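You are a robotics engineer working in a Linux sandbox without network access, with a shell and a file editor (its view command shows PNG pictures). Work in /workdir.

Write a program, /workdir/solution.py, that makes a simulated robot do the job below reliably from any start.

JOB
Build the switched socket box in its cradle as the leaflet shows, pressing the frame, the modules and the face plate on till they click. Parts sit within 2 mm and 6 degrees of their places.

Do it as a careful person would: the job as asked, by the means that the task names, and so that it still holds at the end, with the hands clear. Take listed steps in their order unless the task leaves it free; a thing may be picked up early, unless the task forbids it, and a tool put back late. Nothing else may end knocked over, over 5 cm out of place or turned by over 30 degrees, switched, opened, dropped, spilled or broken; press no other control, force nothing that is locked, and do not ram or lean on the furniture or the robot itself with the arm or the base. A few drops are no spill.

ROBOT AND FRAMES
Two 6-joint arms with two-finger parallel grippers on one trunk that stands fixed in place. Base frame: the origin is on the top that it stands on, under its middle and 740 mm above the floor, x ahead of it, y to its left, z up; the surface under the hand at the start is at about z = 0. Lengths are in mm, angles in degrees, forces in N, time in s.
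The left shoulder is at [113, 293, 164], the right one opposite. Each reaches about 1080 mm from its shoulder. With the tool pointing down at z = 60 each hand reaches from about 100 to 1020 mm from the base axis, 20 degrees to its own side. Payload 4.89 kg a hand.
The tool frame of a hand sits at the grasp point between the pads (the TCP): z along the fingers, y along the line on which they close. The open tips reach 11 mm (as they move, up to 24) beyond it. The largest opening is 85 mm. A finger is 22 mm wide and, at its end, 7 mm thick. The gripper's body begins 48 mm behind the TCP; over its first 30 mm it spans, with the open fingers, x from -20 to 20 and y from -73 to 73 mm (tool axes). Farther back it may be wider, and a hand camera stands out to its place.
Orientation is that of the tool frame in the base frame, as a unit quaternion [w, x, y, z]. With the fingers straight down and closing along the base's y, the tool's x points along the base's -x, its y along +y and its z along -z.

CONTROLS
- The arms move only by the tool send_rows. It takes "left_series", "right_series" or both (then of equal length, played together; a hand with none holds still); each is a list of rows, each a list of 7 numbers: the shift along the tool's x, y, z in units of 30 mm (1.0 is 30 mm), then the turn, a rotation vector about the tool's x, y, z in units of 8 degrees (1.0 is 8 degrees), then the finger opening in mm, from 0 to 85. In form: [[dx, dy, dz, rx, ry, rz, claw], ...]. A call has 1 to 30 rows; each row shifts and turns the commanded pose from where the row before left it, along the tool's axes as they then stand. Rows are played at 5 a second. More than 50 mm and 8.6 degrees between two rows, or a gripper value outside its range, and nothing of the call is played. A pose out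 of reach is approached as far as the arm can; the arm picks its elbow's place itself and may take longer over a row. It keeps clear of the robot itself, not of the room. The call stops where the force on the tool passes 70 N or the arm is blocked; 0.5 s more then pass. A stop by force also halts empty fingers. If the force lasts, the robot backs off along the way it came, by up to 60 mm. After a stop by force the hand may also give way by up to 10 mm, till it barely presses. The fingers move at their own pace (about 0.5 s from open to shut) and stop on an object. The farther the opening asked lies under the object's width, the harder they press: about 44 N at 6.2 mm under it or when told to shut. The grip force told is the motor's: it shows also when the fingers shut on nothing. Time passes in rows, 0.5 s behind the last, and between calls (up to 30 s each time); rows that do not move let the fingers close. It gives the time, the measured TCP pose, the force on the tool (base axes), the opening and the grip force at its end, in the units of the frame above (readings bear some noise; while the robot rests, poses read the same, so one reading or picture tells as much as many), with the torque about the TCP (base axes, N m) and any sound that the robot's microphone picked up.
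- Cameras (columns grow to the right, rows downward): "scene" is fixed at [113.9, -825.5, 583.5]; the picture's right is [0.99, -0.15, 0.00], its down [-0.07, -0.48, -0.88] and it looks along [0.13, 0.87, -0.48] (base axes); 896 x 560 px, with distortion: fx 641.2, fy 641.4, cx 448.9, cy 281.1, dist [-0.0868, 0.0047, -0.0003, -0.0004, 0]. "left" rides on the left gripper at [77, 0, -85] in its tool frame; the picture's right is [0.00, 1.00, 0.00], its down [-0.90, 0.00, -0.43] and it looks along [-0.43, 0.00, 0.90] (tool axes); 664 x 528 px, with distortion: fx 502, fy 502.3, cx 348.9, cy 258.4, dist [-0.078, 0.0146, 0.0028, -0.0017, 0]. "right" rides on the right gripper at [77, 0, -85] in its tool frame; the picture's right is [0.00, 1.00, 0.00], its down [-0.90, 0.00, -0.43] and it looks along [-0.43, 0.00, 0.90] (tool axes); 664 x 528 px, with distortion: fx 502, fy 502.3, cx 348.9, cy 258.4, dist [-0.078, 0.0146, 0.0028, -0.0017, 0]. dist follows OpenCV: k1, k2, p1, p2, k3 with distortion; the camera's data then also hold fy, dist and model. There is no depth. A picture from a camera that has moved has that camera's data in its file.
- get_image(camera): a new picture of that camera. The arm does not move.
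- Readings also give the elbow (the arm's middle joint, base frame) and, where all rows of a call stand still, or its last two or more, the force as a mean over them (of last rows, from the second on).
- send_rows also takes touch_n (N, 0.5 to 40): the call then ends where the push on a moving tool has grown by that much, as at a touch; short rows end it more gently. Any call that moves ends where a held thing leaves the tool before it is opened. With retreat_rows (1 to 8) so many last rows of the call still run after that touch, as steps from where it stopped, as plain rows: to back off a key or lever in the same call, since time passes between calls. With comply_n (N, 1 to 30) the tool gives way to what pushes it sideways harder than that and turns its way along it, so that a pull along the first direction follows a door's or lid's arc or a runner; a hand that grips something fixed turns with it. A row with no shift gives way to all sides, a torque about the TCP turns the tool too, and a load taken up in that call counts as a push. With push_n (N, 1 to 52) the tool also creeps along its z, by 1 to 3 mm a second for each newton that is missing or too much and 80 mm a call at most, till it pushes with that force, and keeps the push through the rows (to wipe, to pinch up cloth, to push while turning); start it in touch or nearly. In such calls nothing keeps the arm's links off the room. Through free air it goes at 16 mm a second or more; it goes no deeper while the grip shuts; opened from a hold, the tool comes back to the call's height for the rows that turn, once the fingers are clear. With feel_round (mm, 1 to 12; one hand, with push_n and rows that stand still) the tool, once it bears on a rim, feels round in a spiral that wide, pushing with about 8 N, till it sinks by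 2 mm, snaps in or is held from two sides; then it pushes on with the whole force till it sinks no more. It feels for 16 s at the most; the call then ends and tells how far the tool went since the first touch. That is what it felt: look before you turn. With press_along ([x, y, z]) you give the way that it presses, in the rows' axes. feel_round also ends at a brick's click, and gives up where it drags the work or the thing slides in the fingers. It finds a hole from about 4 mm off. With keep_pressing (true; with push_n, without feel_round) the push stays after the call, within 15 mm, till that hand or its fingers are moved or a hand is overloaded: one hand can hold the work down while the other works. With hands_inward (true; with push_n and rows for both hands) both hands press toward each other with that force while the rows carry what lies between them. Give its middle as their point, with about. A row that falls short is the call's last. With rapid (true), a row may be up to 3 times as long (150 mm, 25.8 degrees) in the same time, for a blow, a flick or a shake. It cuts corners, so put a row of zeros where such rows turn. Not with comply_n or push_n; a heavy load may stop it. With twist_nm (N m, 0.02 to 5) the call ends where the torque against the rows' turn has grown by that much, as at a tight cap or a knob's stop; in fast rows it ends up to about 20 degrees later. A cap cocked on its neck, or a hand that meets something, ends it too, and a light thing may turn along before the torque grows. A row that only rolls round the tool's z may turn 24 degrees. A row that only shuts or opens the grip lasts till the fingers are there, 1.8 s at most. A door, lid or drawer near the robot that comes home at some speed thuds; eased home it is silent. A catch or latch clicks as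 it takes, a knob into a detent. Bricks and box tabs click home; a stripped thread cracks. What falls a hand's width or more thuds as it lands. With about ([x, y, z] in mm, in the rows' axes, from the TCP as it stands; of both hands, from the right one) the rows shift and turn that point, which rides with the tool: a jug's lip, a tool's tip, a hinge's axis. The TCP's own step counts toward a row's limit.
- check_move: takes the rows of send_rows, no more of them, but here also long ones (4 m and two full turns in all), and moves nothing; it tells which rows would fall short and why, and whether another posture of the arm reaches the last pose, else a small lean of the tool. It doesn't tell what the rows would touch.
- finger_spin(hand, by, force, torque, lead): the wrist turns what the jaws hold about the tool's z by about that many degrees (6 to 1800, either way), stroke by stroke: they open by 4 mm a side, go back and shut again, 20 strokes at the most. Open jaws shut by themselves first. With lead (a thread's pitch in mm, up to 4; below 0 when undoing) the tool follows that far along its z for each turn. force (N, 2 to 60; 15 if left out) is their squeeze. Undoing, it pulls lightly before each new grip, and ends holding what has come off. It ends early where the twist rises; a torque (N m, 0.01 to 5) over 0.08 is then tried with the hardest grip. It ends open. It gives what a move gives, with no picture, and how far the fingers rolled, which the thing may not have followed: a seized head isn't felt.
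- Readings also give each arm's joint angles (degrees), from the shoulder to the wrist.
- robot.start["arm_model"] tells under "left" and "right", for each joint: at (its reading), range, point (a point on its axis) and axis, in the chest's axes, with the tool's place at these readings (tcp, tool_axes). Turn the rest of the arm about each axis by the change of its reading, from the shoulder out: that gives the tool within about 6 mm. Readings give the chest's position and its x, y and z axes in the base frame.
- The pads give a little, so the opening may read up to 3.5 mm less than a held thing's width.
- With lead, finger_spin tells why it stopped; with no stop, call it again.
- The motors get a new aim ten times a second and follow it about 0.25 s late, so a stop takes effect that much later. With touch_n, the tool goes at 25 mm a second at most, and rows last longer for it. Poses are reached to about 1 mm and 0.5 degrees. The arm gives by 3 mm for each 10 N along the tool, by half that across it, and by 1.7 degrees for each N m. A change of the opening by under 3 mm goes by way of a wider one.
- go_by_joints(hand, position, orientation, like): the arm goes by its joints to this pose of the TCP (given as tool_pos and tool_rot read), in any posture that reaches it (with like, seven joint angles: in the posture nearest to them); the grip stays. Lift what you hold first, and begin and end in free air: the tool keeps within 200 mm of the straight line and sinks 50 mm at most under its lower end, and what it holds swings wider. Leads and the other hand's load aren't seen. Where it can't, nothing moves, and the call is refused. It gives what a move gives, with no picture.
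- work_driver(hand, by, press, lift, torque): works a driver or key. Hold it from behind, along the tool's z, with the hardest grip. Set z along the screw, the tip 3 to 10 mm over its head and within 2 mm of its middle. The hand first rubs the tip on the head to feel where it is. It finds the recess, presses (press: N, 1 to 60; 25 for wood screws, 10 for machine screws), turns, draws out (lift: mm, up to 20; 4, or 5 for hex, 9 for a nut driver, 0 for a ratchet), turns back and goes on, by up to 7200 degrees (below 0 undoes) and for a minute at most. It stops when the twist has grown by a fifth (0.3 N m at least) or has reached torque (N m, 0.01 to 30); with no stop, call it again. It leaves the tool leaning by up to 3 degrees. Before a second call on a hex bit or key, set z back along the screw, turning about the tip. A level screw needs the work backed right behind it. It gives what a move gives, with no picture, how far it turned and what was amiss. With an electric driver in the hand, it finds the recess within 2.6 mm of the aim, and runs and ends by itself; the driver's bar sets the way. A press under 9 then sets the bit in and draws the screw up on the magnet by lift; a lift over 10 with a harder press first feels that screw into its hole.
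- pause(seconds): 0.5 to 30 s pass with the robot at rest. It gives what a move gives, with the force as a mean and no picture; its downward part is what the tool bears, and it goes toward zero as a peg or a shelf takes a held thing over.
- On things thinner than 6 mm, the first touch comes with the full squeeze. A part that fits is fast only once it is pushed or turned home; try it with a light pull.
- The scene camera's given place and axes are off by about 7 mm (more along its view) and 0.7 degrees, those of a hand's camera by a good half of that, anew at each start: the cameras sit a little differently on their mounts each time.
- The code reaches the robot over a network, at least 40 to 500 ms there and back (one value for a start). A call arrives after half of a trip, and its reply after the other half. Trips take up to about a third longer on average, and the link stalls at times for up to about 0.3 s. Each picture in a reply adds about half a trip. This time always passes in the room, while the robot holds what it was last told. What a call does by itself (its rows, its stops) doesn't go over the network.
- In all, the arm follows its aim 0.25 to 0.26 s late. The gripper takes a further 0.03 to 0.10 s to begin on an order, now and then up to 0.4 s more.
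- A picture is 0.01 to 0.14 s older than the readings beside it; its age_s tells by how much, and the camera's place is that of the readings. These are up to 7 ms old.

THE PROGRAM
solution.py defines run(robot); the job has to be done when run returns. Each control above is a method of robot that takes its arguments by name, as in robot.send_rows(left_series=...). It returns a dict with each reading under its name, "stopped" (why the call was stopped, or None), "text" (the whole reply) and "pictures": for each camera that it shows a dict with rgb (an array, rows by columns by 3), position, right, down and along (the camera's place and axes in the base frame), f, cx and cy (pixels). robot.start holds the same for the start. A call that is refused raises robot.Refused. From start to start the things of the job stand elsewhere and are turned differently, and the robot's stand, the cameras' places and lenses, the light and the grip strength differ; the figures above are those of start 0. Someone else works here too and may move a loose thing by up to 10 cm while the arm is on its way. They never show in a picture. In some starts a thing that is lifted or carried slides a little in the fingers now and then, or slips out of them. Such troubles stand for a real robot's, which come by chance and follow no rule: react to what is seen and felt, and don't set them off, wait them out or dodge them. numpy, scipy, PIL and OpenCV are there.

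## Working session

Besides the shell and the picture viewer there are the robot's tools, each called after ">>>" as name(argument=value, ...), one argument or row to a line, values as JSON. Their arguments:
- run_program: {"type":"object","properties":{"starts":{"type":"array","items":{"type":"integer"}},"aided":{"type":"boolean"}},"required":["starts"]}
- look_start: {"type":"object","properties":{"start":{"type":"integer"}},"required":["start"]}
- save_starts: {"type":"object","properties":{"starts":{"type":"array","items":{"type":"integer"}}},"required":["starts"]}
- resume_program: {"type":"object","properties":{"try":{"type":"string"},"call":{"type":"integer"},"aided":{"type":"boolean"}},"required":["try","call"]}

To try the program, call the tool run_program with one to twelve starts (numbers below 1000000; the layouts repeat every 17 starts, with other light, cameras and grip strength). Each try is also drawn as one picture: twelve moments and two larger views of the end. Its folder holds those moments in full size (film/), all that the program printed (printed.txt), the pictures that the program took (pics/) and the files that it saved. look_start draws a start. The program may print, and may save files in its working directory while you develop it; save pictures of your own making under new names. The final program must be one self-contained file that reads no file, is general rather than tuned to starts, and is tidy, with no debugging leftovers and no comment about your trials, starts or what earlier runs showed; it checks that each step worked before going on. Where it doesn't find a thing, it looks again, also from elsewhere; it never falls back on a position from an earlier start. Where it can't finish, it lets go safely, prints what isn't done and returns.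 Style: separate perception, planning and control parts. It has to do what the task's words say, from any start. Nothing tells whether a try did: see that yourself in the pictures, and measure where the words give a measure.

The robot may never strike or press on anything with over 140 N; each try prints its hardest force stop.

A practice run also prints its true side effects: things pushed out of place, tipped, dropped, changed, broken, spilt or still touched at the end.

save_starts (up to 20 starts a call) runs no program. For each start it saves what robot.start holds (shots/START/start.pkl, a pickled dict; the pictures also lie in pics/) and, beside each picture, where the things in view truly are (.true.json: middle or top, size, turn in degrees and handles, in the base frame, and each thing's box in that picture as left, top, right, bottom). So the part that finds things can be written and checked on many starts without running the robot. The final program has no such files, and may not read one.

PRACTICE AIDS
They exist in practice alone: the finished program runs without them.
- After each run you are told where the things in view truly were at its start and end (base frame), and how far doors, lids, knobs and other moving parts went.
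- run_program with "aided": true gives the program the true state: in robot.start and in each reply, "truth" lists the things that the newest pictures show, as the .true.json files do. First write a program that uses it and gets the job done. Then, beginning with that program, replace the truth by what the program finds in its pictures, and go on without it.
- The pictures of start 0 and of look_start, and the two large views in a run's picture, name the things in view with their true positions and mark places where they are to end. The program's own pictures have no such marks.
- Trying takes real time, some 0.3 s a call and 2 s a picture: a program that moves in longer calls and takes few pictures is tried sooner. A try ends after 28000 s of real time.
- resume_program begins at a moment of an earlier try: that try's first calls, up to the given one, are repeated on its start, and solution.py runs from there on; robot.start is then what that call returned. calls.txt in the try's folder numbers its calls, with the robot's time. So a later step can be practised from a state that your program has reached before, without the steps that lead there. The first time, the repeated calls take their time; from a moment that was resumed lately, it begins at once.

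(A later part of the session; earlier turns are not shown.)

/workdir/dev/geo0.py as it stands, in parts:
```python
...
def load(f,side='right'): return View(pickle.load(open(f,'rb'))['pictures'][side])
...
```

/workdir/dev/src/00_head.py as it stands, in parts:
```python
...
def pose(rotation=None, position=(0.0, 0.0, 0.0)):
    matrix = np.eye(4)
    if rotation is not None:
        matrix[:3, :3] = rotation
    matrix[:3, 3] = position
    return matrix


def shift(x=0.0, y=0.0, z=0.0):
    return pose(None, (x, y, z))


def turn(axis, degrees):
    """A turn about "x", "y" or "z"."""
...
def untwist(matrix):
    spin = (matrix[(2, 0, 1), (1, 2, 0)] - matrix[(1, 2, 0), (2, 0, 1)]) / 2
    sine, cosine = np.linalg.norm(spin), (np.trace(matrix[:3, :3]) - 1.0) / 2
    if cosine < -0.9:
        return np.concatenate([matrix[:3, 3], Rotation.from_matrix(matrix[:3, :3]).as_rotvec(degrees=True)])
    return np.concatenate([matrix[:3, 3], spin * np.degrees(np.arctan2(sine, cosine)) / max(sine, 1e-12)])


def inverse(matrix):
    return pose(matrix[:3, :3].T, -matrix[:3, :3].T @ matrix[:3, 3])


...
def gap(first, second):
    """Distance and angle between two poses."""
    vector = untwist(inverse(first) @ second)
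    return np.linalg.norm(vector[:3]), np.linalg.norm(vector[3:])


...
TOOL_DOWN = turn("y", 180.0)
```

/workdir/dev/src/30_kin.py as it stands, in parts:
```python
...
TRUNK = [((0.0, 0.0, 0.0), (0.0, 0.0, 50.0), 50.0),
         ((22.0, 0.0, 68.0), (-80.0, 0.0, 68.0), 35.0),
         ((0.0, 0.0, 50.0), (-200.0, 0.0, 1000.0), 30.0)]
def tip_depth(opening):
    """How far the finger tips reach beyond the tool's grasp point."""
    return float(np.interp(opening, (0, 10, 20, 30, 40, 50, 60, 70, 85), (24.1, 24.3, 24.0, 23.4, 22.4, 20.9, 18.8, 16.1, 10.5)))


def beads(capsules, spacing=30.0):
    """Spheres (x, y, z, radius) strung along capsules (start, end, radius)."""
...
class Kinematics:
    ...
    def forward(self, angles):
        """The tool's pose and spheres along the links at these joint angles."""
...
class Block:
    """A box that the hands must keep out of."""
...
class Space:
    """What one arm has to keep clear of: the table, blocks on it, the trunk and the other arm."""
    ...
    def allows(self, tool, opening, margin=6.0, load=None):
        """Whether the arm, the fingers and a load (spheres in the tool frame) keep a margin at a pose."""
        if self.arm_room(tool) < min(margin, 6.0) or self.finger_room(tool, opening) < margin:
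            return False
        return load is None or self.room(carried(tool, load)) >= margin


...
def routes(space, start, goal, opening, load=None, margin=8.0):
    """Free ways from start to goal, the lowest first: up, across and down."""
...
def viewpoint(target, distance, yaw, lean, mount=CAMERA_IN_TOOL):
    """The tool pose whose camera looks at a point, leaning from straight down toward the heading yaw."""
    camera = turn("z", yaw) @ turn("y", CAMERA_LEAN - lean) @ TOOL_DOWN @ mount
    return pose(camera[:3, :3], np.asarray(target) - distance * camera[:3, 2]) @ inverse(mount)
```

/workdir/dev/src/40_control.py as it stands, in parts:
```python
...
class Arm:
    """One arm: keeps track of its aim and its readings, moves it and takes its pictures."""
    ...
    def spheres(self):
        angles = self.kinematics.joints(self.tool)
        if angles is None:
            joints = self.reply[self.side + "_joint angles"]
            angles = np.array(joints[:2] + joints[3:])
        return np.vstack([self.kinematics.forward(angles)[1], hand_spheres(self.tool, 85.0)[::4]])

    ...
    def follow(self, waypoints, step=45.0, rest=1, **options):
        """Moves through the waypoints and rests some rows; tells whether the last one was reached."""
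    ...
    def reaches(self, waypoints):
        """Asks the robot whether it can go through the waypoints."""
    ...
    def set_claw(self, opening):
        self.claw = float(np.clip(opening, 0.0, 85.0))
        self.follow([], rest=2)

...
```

```bash
cd /workdir/dev; cat > exp1.py <<'E'

import pickle
def stated_pose(p):
    u,_,v=np.linalg.svd(np.array([p['right'],p['down'],p['along']]).T); return pose(u@v,p['position'])
def View(*a): return a
def run(robot):
    np.set_printoptions(precision=1,suppress=True)
    arms={s:Arm(robot,s) for s in ('left','right')}
    data=[]; last={}
    def note(o): last['t']=o['truth']
    note(robot.start); T0=robot.start['truth']
    def space(a):
        o=arms['left' if a.side=='right' else 'right']
        bl=[Block(shift(500+330+385,0,0),np.array([500,2000,2000.]))]
        t=[t for t in T0 if t['name']=='socket leaflet'][0]; bl.append(Block(shift(*t['centre'][:2],0)@turn('z',t['yaw']+90)@shift(-97)@turn('y',35)@shift(60,0,160),np.array([60,215,165.])))
        return Space(a.kinematics,bl+[Block(shift(0,0,0),np.array([2000,2000,50.]))],np.vstack([beads(TRUNK),o.spheres()]))
    def go(a,goal):
        sp=space(a)
        if not sp.allows(goal,a.claw,3): return False
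        for path in routes(sp,a.aim,goal,a.claw,margin=3):
            if a.reaches(path):
                ok=a.follow(path)
                if not ok: print('short',a.side,a.stopped,a.tool[:3,3],goal[:3,3])
                return ok
        print('no route',a.side,np.round(goal[:3,3])); return False
    def snap(a,tag):
        o=robot.get_image(camera=a.side); note(o)
        data.append(dict(tag=tag,side=a.side,pic=dict(o['pictures'][a.side]),truth=o['truth'],tool=a.tool,opening=a.opening))
        pickle.dump(data,open('data.pkl','wb'))
    def settle(a,goal):
        for i in range(4):
            d,an=gap(goal,a.tool)
            if d<.55 and an<.35: break
            a.follow([goal@inverse(a.tool)@a.aim])
        print('  settle',i,untwist(inverse(goal)@a.tool))
    def park(a): print('park',go(a,a.kinematics.forward(np.array([-120,-5,90,85,90,-30.]))[0]))
    for a in arms.values(): a.follow([shift(z=380-a.aim[2,3])@a.aim])
    park(arms['right']); a=arms['left']
    sh=[t for t in T0 if t['name']=='socket back shell'][0]; S=shift(*sh['centre'][:2],9)@turn('z',-90)
    for d,yaw,lean in ((200,-90,25),(180,-90,45),(200,0,25),(200,0,0),(200,70,25)):
        if go(a,viewpoint(sh['centre'],d,yaw,lean)): snap(a,'shell')
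    parts={}
    for t in T0: parts.setdefault(t['name'],[]).append(t)
    # name, seat, height of top for grip, depth, closing axis yaw, width, entry
    steps=[('green terminal block',shift(0,0,2.5),14.2,7,0,14,6),('black cord entry',shift(-28,-28.8,12),18,7,0,8,18),('black cord entry',shift(28,-28.8,12),18,7,0,8,18),
      ('grey mounting frame',shift(0,0,30),7,5,0,53,8)]+[(n,shift(x,0,19),27,7,0,40,19) for n,x in (('red switch module',-11),('red switch module',11),('outlet module',-33),('outlet module',33))]+[('face plate',shift(0,0,30),15,9,0,60,19)]
    for name,seat,top,depth,_,w,entry in steps:
        t=parts[name].pop(0); print('==',name)
        for _ in range(2):
            for yaw in (0,-90,90,180):
                if go(a,viewpoint(t['centre'],190,yaw,25)): snap(a,'look '+name); break
            t=min([u for u in last['t'] if u['name']==name],key=lambda u:np.linalg.norm(np.subtract(u['centre'],t['centre'])))
        P=shift(*t['centre'][:2],t['foot_top_z'][0])@turn('z',t['yaw'])
        off=np.sign(seat[0,3])*2.5 if 'module' in name else 0
        for flip in (0,180):
            g=shift(off,0,top-depth+tip_depth(w))@turn('z',90+90)@TOOL_DOWN
            Pp=P@turn('z',flip)
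            g=shift(off,0,top-depth+tip_depth(w))@TOOL_DOWN
            if flip==0: g0=g
            a.claw=min(85,w+16)
            if go(a,shift(z=55)@Pp@g): break
        else: print('cannot'); break
        a.follow([shift(z=15)@Pp@g]); settle(a,shift(z=15)@Pp@g); snap(a,'pregrasp '+name)
        a.follow([shift(z=-15)@a.aim],step=5,touch_n=8); print('  at',untwist(inverse(Pp@g)@a.tool),a.stopped)
        a.set_claw(max(w-8,0)); print('  grip',a.opening,a.grip_force,a.force)
        g=inverse(Pp)@a.tool; g[1,3]=0; g[:3,:3]=TOOL_DOWN[:3,:3]
        a.follow([shift(z=70)@a.aim]); snap(a,'held '+name)
        G=S@seat@g
        if not go(a,shift(z=entry+45)@G): print('cannot carry'); break
        a.follow([shift(z=entry+6)@G]); settle(a,shift(z=entry+3)@G); snap(a,'hover '+name)
        a.follow([shift(z=-entry-6)@a.aim],step=2,touch_n=4)
        print('  touch',untwist(inverse(G)@a.tool),a.force,bool(a.stopped),a.sounds); snap(a,'touch '+name)
        for i in range(14):
            a.follow([shift(z=-1)@a.aim],rest=2)
            ex=[l for l in a.reply['text'].splitlines() if 'click' in l or 'sound' in l or 'mic' in l]
            print('   ',np.round(untwist(inverse(G)@a.tool)[:3],2),a.force,ex, [k for k in a.reply if 'sound' in k])
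            if a.force[2]>(35 if top!=18 and 'term' not in name else 14): break
        snap(a,'pressed '+name)
        a.follow([shift(z=a.force[2]*.3-.5)@a.aim]); a.set_claw(w+8); a.follow([shift(z=60)@a.aim]); a.set_claw(85)
        go(a,viewpoint(sh['centre'],200,0,25)); snap(a,'after '+name)
        print('  now',[(u['centre'],u['yaw'],u['tilt'],u['foot_top_z']) for u in last['t'] if u['name']==name])
        go(a,viewpoint(sh['centre'],190,-90,40)); snap(a,'after '+name)
E
cat src/00_head.py src/30_kin.py src/40_control.py exp1.py > ../solution.py
```

```text
(no output)
```

>>> run_program(
  starts=[5],
  aided=true,
)

```text
start 5: the program ran to its end; ended at 516 s after 453 calls; force stops 0; side effects: none; picture: runs/010_start5/film.png
truly, at the start (base frame, mm): green terminal block middle [344.0, 123.0, 17.0], turned 76.0 degrees; black cord entry middle [393.0, 9.0, 18.0], turned -67.0 degrees; black cord entry middle [164.0, 76.0, 9.0], turned 119.0 degrees; grey mounting frame middle [355.0, 265.0, 23.0], turned -90.0 degrees; outlet module middle [206.0, -114.0, 14.0], turned 45.0 degrees; red switch module middle [332.0, -110.0, 24.0], turned -19.0 degrees; red switch module middle [394.0, 149.0, 24.0], turned -173.0 degrees; outlet module middle [145.0, -73.0, 14.0], turned -11.0 degrees; face plate middle [211.0, -297.0, 8.0], turned -123.0 degrees; socket leaflet middle [602.0, 17.0, 133.0], turned -89.0 degrees; socket work board middle [330.0, 75.0, 10.0], turned -90.0 degrees; blue lead plug middle [543.0, -380.0, 8.0], turned 179.0 degrees; socket back shell middle [285.0, 75.0, 27.0], turned -90.0 degrees; blue connector middle [540.0, -420.0, 7.0], turned 180.0 degrees; blue lead middle [387.0, -400.0, 3.0];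 green lead plug middle [523.0, -460.0, 8.0], turned 180.0 degrees
truly, at the end (base frame, mm): black cord entry middle [257.0, 46.0, 30.0], turned 90.0 degrees; grey mounting frame middle [286.0, 75.0, 43.0], turned -89.0 degrees; outlet module middle [286.0, 108.0, 42.0], turned -90.0 degrees; red switch module middle [286.0, 86.0, 43.0], turned -90.0 degrees; red switch module middle [286.0, 64.0, 44.0], turned -90.0 degrees; outlet module middle [286.0, 42.0, 42.0], turned -90.0 degrees; face plate middle [286.0, 75.0, 47.0], turned -90.0 degrees; socket back shell middle [286.0, 75.0, 27.0], turned -90.0 degrees; socket work board middle [330.0, 75.0, 10.0], turned -90.0 degrees; socket leaflet middle [602.0, 17.0, 133.0], turned -89.0 degrees; folded blue t-shirt middle [107.0, -670.0, 31.0], turned -89.0 degrees
 [-0.2  0.3  2.4] [] []
    [-0.1  0.  -6.6] [-0.8 -0.5  2.8] [] []
    [-0.2  0.3 -5.7] [-0.7  0.6  4.9] [] []
    [-0.3  0.4 -5.5] [-0.7  0.7  5.6] [] []
    [-0.7  0.5 -4.8] [-1.3  1.2  8.1] [] []
    [-0.7  0.7 -3. ] [-1.2  1.3  8.8] [] []
    [-0.7  0.7 -2.9] [-1.1  1.   7.8] [] []
    [-0.8  0.5 -1.5] [-1.7  1.6  8.2] [] []
    [-0.8  0.8 -0.3] [-1.9  1.9  8.1] [] []
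  now [([286.0, 107.0, 42.0], -90.0, 0, [28.0, 55.0]), ([145.0, -73.0, 14.0], -11.0, 0, [0.0, 27.0])]
== outlet module
  settle 2 [ 0.   0.3  0.  -0.2 -0.1  0.1]
  at [ 0.5  0.4  0.8 -0.2 -0.1  0.1] None
  grip 39.8 28.0 [0.  0.  0.5]
  settle 3 [-0.   0.4 -0.4 -0.1  0.1  0. ]
  touch [ -0.8   0.6 -11.   -0.1   0.1   0. ] [-0.2  0.4 -0.8] True ['heard: snap', 'heard: snap', 'heard: snap', 'heard: snap']
    [ -0.6  -0.1 -10.9] [ 0.7 -0.6 -0.8] [] []
    [ -0.6   0.1 -10.1] [ 0.7 -0.1  1. ] [] []
    [-0.7  0.1 -9.9] [0.4 0.1 2.3] [] []
    [-0.3  0.2 -8.6] [-0.4 -2.5  2.6] [] []
    [-0.2  0.2 -7.8] [-0.3 -0.6  2.5] [] []
    [-0.3  0.5 -6.5] [-0.2 -3.   2.5] [] []
    [-0.4  0.6 -5.9] [-0.1 -1.2  3.9] [] []
    [-0.3  0.3 -5.6] [ 1.6 -1.3  5.3] [] []
    [-0.3  0.4 -4.6] [-0.3 -0.   7.1] [] []
    [-0.3  0.2 -4.4] [ 1.4 -0.4  8.1] [] []
    [-0.3  0.4 -2.8] [-0.3  0.4  8.3] [] []
    [-0.3  0.2 -2.3] [ 1.1 -0.4  8. ] [] []
    [-0.1  0.2 -0.5] [-0.2  0.1  7.7] [] []
    [-0.  0.  0.] [ 1.8 -1.1  7.5] [] []
  now [([285.0, 108.0, 42.0], -90.0, 0, [28.0, 55.0]), ([285.0, 42.0, 42.0], -90.0, 0, [28.0, 55.0])]
== face plate
  settle 3 [-0.  -0.2  0.7  0.1  0.1  0.3]
  at [ 0.1 -0.9  0.8  0.1  0.1  0.3] None
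  grip 59.9 25.5 [-0.1  0.2  0.5]
  settle 2 [ 0.2  0.1  0.5 -0.2 -0.2 -0.2]
  touch [-0.3 -0.3  0.1 -0.1 -0.1 -0.2] [ 0.4 -0.2  0.3] True ['heard: snap', 'heard: snap', 'heard: snap', 'heard: snap', 'heard: snap', 'heard: snap']
    [-0.3 -0.3  0.1] [ 0.1 -0.3  0.8] [] []
    [-0.4 -0.2  0.2] [-0.3  0.3  2.9] [] []
    [-0.4 -0.1  0.2] [-0.7  0.5  5.5] [] []
    [-0.6  0.   0.3] [-2.1  1.6 11.2] [] []
    [-0.7  0.   0.3] [ 0.4  1.1 13.5] [] []
    [-0.9  0.2  0.3] [-3.6 -0.4 16.7] [] []
    [-1.   0.2  0.5] [-0.6  2.1 18.6] [] []
    [-1.   0.3  0.6] [-1.9 -0.8 20.8] [] []
    [-1.1  0.4  0.6] [-1.4  2.5 21.5] [] []
    [-1.2  0.6  1.2] [-1.8  2.5 23.4] [] []
    [-1.5  0.6  3.1] [-1.7  2.4 22.1] [] []
    [-1.5  0.6  3.6] [-1.9  2.8 23.1] [] []
    [-1.4  0.6  5.5] [-3.  -0.4 21.9] [] []
    [-1.8  0.7  6.1] [-2.9 -0.3 23.6] [] []
  now [([286.0, 75.0, 47.0], -90.0, 0, [39.0, 54.0])]
```

```bash
cd /workdir/runs/010_start5; grep -v "^    \[" printed.txt | cut -c1-200; echo; awk '/== green/,/== outlet/' printed.txt | cut -c1-90 | grep -v "settle\|now\|  at\|grip" | head -110
```

```text
park True
== green terminal block
  settle 3 [ 0.5 -0.   0.4 -0.2  0.   0.1]
  at [ 1.5 -0.3 -1.1 -0.2  0.   0.1] None
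  grip 14.0 24.3 [-1.3  0.9  5.8]
  settle 3 [ 0.1  0.  -0.2  0.1 -0.1 -0.2]
  touch [-0.3  1.2 -0.7  0.1 -0.1 -0.2] [-0.9 -0.1  1.3] True []
  now [([288.0, 75.0, 20.0], -90.0, 0, [12.0, 27.0])]
== black cord entry
  settle 3 [ 0.1  0.7  0.1  0.1 -0.1 -0. ]
  at [ 0.3  0.6 -0.1  0.1 -0.1 -0. ] None
  grip 8.8 35.8 [0.1 0.3 0.8]
  settle 3 [-0.5 -0.4  0.4  0.2  0.   0.2]
  touch [ 0.1 -0.4  0.   0.2  0.   0.2] [ 0.5 -0.1  1.6] True []
  now [([256.0, 103.0, 30.0], -90.0, 3, [21.0, 39.0]), ([164.0, 76.0, 9.0], 119.0, 0, [0.0, 18.0])]
== black cord entry
  settle 3 [ 0.1 -0.3 -0.3 -0.5  0.  -0.1]
  at [ 0.3  0.3 -0.4 -0.4  0.1 -0.1] None
  grip 8.8 35.9 [0.  0.2 0.2]
  settle 1 [ 0.  -0.3 -0.2  0.1 -0.1  0.2]
  touch [-0.7 -0.5  0.2  0.   0.   0.1] [ 0.7 -0.1  1.1] True []
  now [([255.0, 103.0, 30.0], -90.0, 0, [21.0, 39.0]), ([256.0, 46.0, 30.0], 90.0, 0, [21.0, 39.0])]
== grey mounting frame
  settle 1 [-0.1  0.2  0.2 -0.1 -0.2  0. ]
  at [-0.4  1.9  0.3 -0.1 -0.2  0. ] None
  grip 53.0 28.1 [ 0.1 -0.  -0. ]
  settle 3 [ 0.2 -0.1 -0.6  0.1 -0.1  0. ]
  touch [ 0.2 -0.6  0.   0.  -0.2  0. ] [ 0.4 -0.4 -0.5] True ['heard: snap']
  now [([285.0, 74.0, 43.0], -90.0, 0, [39.0, 46.0])]
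== red switch module
  settle 1 [ 0.3  0.1  0.1  0.1 -0.1  0. ]
  at [-1.  -0.4 -0.7  0.1 -0.1  0. ] None
  grip 39.8 27.8 [ 0.  -0.1  0.4]
  settle 3 [ 0.2  0.4  0.1 -0.2  0.   0. ]
  touch [ -0.   -0.2 -10.7  -0.1   0.1  -0.2] [-0.3 -0.8 -1.4] True ['heard: snap']
  now [([286.0, 85.0, 43.0], -90.0, 0, [28.0, 58.0]), ([394.0, 149.0, 24.0], -173.0, 0, [9.0, 39.0])]
== red switch module
  settle 3 [ 0.4  0.8 -0.6  0.1 -0.5  0.1]
  at [-0.4 -0.5 -0.4  0.1 -0.5  0.1] None
  grip 40.2 28.4 [ 0.1 -0.2  0.1]
  settle 3 [-0.  -0.6  0.  -0.1 -0.2  0.2]
  touch [ -0.3   0.8 -11.3  -0.1  -0.1   0.2] [ 0.1  0.5 -0.8] True ['heard: snap', 'heard: snap']
  now [([285.0, 86.0, 43.0], -90.0, 0, [28.0, 58.0]), ([285.0, 64.0, 44.0], -90.0, 0, [29.0, 59.0])]
== outlet module
  settle 1 [ 0.1 -0.4  0.3 -0.1  0.1 -0.2]
  at [ 1.1  0.1 -1.  -0.1  0.1 -0.2] None
  grip 40.1 28.4 [-0.5  0.2  1.3]
  settle 3 [-0.5  0.3 -0.6 -0.3  0.   0.2]
  touch [ -0.    0.  -11.6  -0.3   0.    0.2] [ 0.4 -0.3 -1.2] True ['heard: snap', 'heard: snap', 'heard: snap']
  now [([286.0, 107.0, 42.0], -90.0, 0, [28.0, 55.0]), ([145.0, -73.0, 14.0], -11.0, 0, [0.0, 27.0])]
== outlet module
  settle 2 [ 0.   0.3  0.  -0.2 -0.1  0.1]
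  at [ 0.5  0.4  0.8 -0.2 -0.1  0.1] None
  grip 39.8 28.0 [0.  0.  0.5]
  settle 3 [-0.   0.4 -0.4 -0.1  0.1  0. ]
  touch [ -0.8   0.6 -11.   -0.1   0.1   0. ] [-0.2  0.4 -0.8] True ['heard: snap', 'heard: snap', 'heard: snap', 'heard: snap']
  now [([285.0, 108.0, 42.0], -90.0, 0, [28.0, 55.0]), ([285.0, 42.0, 42.0], -90.0, 0, [28.0, 55.0])]
== face plate
  settle 3 [-0.  -0.2  0.7  0.1  0.1  0.3]
  at [ 0.1 -0.9  0.8  0.1  0.1  0.3] None
  grip 59.9 25.5 [-0.1  0.2  0.5]
  settle 2 [ 0.2  0.1  0.5 -0.2 -0.2 -0.2]
  touch [-0.3 -0.3  0.1 -0.1 -0.1 -0.2] [ 0.4 -0.2  0.3] True ['heard: snap', 'heard: snap', 'heard: snap', 'heard: snap', 'heard: snap', 'heard: snap']
  now [([286.0, 75.0, 47.0], -90.0, 0, [39.0, 54.0])]

== green terminal block
  touch [-0.3  1.2 -0.7  0.1 -0.1 -0.2] [-0.9 -0.1  1.3] True []
    [-0.2  1.  -0.7] [ 2.9 -0.4  2.5] [] []
    [-0.2  1.2 -0.6] [-0.1  0.6  5.9] [] []
    [-0.3  1.  -0.5] [ 1.6 -0.1  8. ] [] []
    [-0.3  1.  -0.5] [ 0.9  0.5 10.9] [] []
    [-0.5  1.3 -0.4] [-1.4  1.8 14.3] [] []
== black cord entry
  touch [ 0.1 -0.4  0.   0.2  0.   0.2] [ 0.5 -0.1  1.6] True []
    [ 0.2 -0.6  0. ] [ 2.4 -0.8  2.4] [] []
    [ 0.1 -0.4  0.1] [0.1 0.3 5.9] [] []
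    [ 0.1 -0.6  0.2] [1.2 0.3 8.6] [] []
    [ 0.1 -0.6  0.3] [ 0.9  0.6 11.4] [] []
    [ 0.  -0.6  0.3] [ 0.5  1.2 14. ] [] []
== black cord entry
  touch [-0.7 -0.5  0.2  0.   0.   0.1] [ 0.7 -0.1  1.1] True []
    [-0.7 -0.4  0.3] [0.1 0.5 2.5] [] []
    [-0.7 -0.4  0.3] [-1.2  1.1  5.9] [] []
    [-0.7 -0.5  0.4] [0.8 1.1 7.5] [] []
    [-0.7 -0.3  0.5] [-1.7  2.1 11.2] [] []
    [-0.8 -0.2  0.5] [-1.3  1.9 11.2] [] []
    [-0.7 -0.2  0.5] [-0.2  2.1 13.5] [] []
    [-0.8 -0.2  0.6] [-0.6  2.7 15.9] [] []
== grey mounting frame
  touch [ 0.2 -0.6  0.   0.  -0.2  0. ] [ 0.4 -0.4 -0.5] True ['heard: snap']
    [ 0.2 -0.6  0. ] [ 0.1 -1.2 -0.6] [] []
    [ 0.2 -0.4  0.2] [0.1 0.4 2.6] [] []
    [ 0.1 -0.3  0.2] [-1.   0.7  5.7] [] []
    [ 0.1 -0.4  0.2] [1.1 0.  8.2] [] []
    [-0.  -0.3  0.3] [-1.6  1.7 11.3] [] []
    [-0.1  0.1  0.1] [-3.7 -0.9 14.1] [] []
    [-0.2  0.1  0.2] [-0.7  1.6 16. ] [] []
    [-0.4  0.2  0.6] [-1.4  2.3 21.2] [] []
    [-0.6  0.3  0.6] [-1.5  2.4 21.5] [] []
    [-1.   0.3  1.4] [-1.8  1.9 23.1] [] []
    [-1.   0.3  1.5] [-1.  -0.6 23.4] [] []
    [-1.2  0.2  1.8] [-0.2  2.3 25.9] [] []
    [-1.   0.7  2.1] [-4.3  0.9 29.8] [] []
    [-1.   0.7  2.2] [-2.5  0.3 32. ] [] []
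== red switch module
  touch [ -0.   -0.2 -10.7  -0.1   0.1  -0.2] [-0.3 -0.8 -1.4] True ['heard: snap']
    [ -0.3  -0.1 -10. ] [-0.1 -0.3 -1.2] [] []
    [-0.1 -0.2 -8.8] [-0.3  0.3 -0.1] [] []
    [-0.2 -0.2 -8.5] [0.  0.3 2.3] [] []
    [-0.4 -0.2 -7.1] [-0.1 -0.1  2.4] [] []
    [-0.5 -0.2 -6.6] [0.3 0.3 2.4] [] []
    [-0.3 -0.3 -5.7] [0.2 0.3 3.6] [] []
    [-0.  -0.1 -5.3] [-1.4 -1.7  4.9] [] []
    [-0.  -0.4 -5.2] [ 1.6 -0.4  5. ] [] []
    [-0.  -0.1 -4.4] [-0.4  0.6  6.4] [] []
    [-0.1 -0.1 -4.1] [-0.1  1.2  8.3] [] []
    [-0.2  0.2 -2.9] [-0.6  1.1  8. ] [] []
    [-0.3  0.4 -1.9] [-0.9  0.9  8.1] [] []
    [-0.3  0.4 -1.4] [-0.8  1.3  7.6] [] []
    [-0.4  0.6 -0.1] [-0.7  1.1  7.9] [] []
== red switch module
  touch [ -0.3   0.8 -11.3  -0.1  -0.1   0.2] [ 0.1  0.5 -0.8] True ['heard: snap', 'heard
    [  0.2   0.  -11.3] [ 1.1 -0.5  0. ] [] []
    [  0.6   0.2 -11.3] [-0.8 -1.9  2.7] [] []
    [  0.4   0.  -10.1] [-0.6 -0.8  2.7] [] []
    [ 0.4 -0.1 -8.8] [ 0.1 -0.2  2.5] [] []
    [ 0.4 -0.1 -8.5] [ 0.  -0.4  2.3] [] []
    [ 0.4  0.1 -7.1] [-0.1  0.   3.1] [] []
    [ 0.4  0.2 -6.1] [-0.1 -0.1  3.2] [] []
    [ 0.4  0.2 -5.6] [-0.6  0.2  4.5] [] []
    [ 0.1  0.1 -5.4] [-0.8  0.4  5.3] [] []
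    [ 0.1  0.3 -4.8] [-0.8  0.6  6.5] [] []
    [-0.   0.4 -4.5] [-1.   1.   7.6] [] []
    [-0.   0.4 -3.8] [0.4 0.3 9.3] [] []
    [-0.2  0.4 -2. ] [0.5 0.2 7.9] [] []
    [-0.1  0.6 -1. ] [-2.  -1.   7.6] [] []
== outlet module
```

View /workdir/runs/010_start5/film.png

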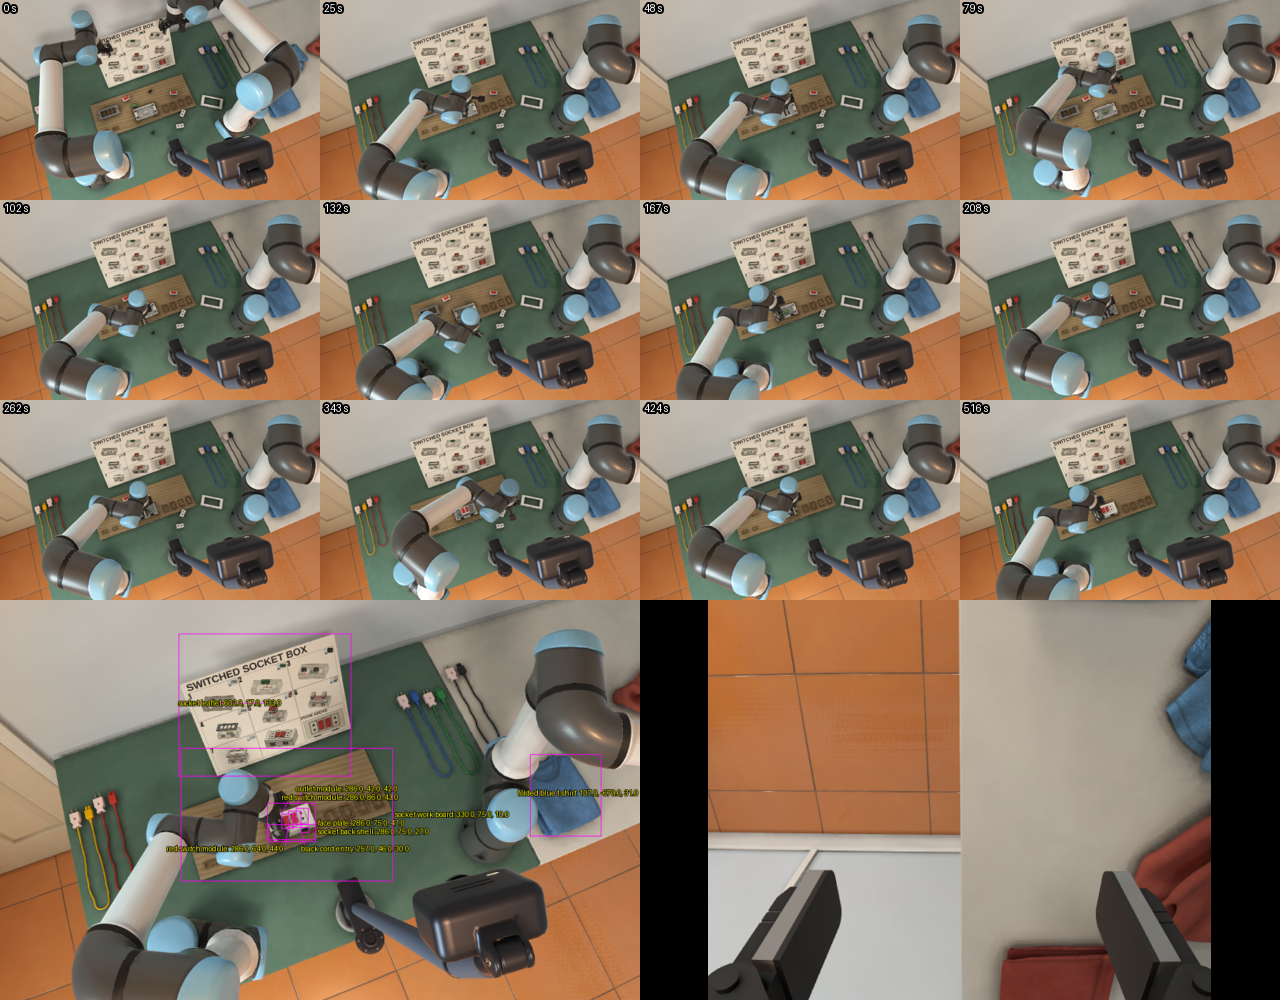

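```bash
cd /workdir/dev
cat > show2.py <<'E'
import pickle,cv2,numpy as np
d=pickle.load(open('../runs/010_start5/data.pkl','rb'))
ims=[]
for tag in ('hover green','hover black','hover grey','hover red','hover outlet','hover face','held black','pregrasp red','pressed outlet'):
    x=[x for x in d if x['tag'].startswith(tag)][-1]
    ims.append(cv2.resize(x['pic']['rgb'],None,fx=.85,fy=.85,interpolation=cv2.INTER_AREA))
cv2.imwrite('/tmp/a.png',np.vstack([np.hstack(ims[i:i+3]) for i in (0,3,6)])[...,::-1])
E
python3 show2.py
```

```text
(no output)
```

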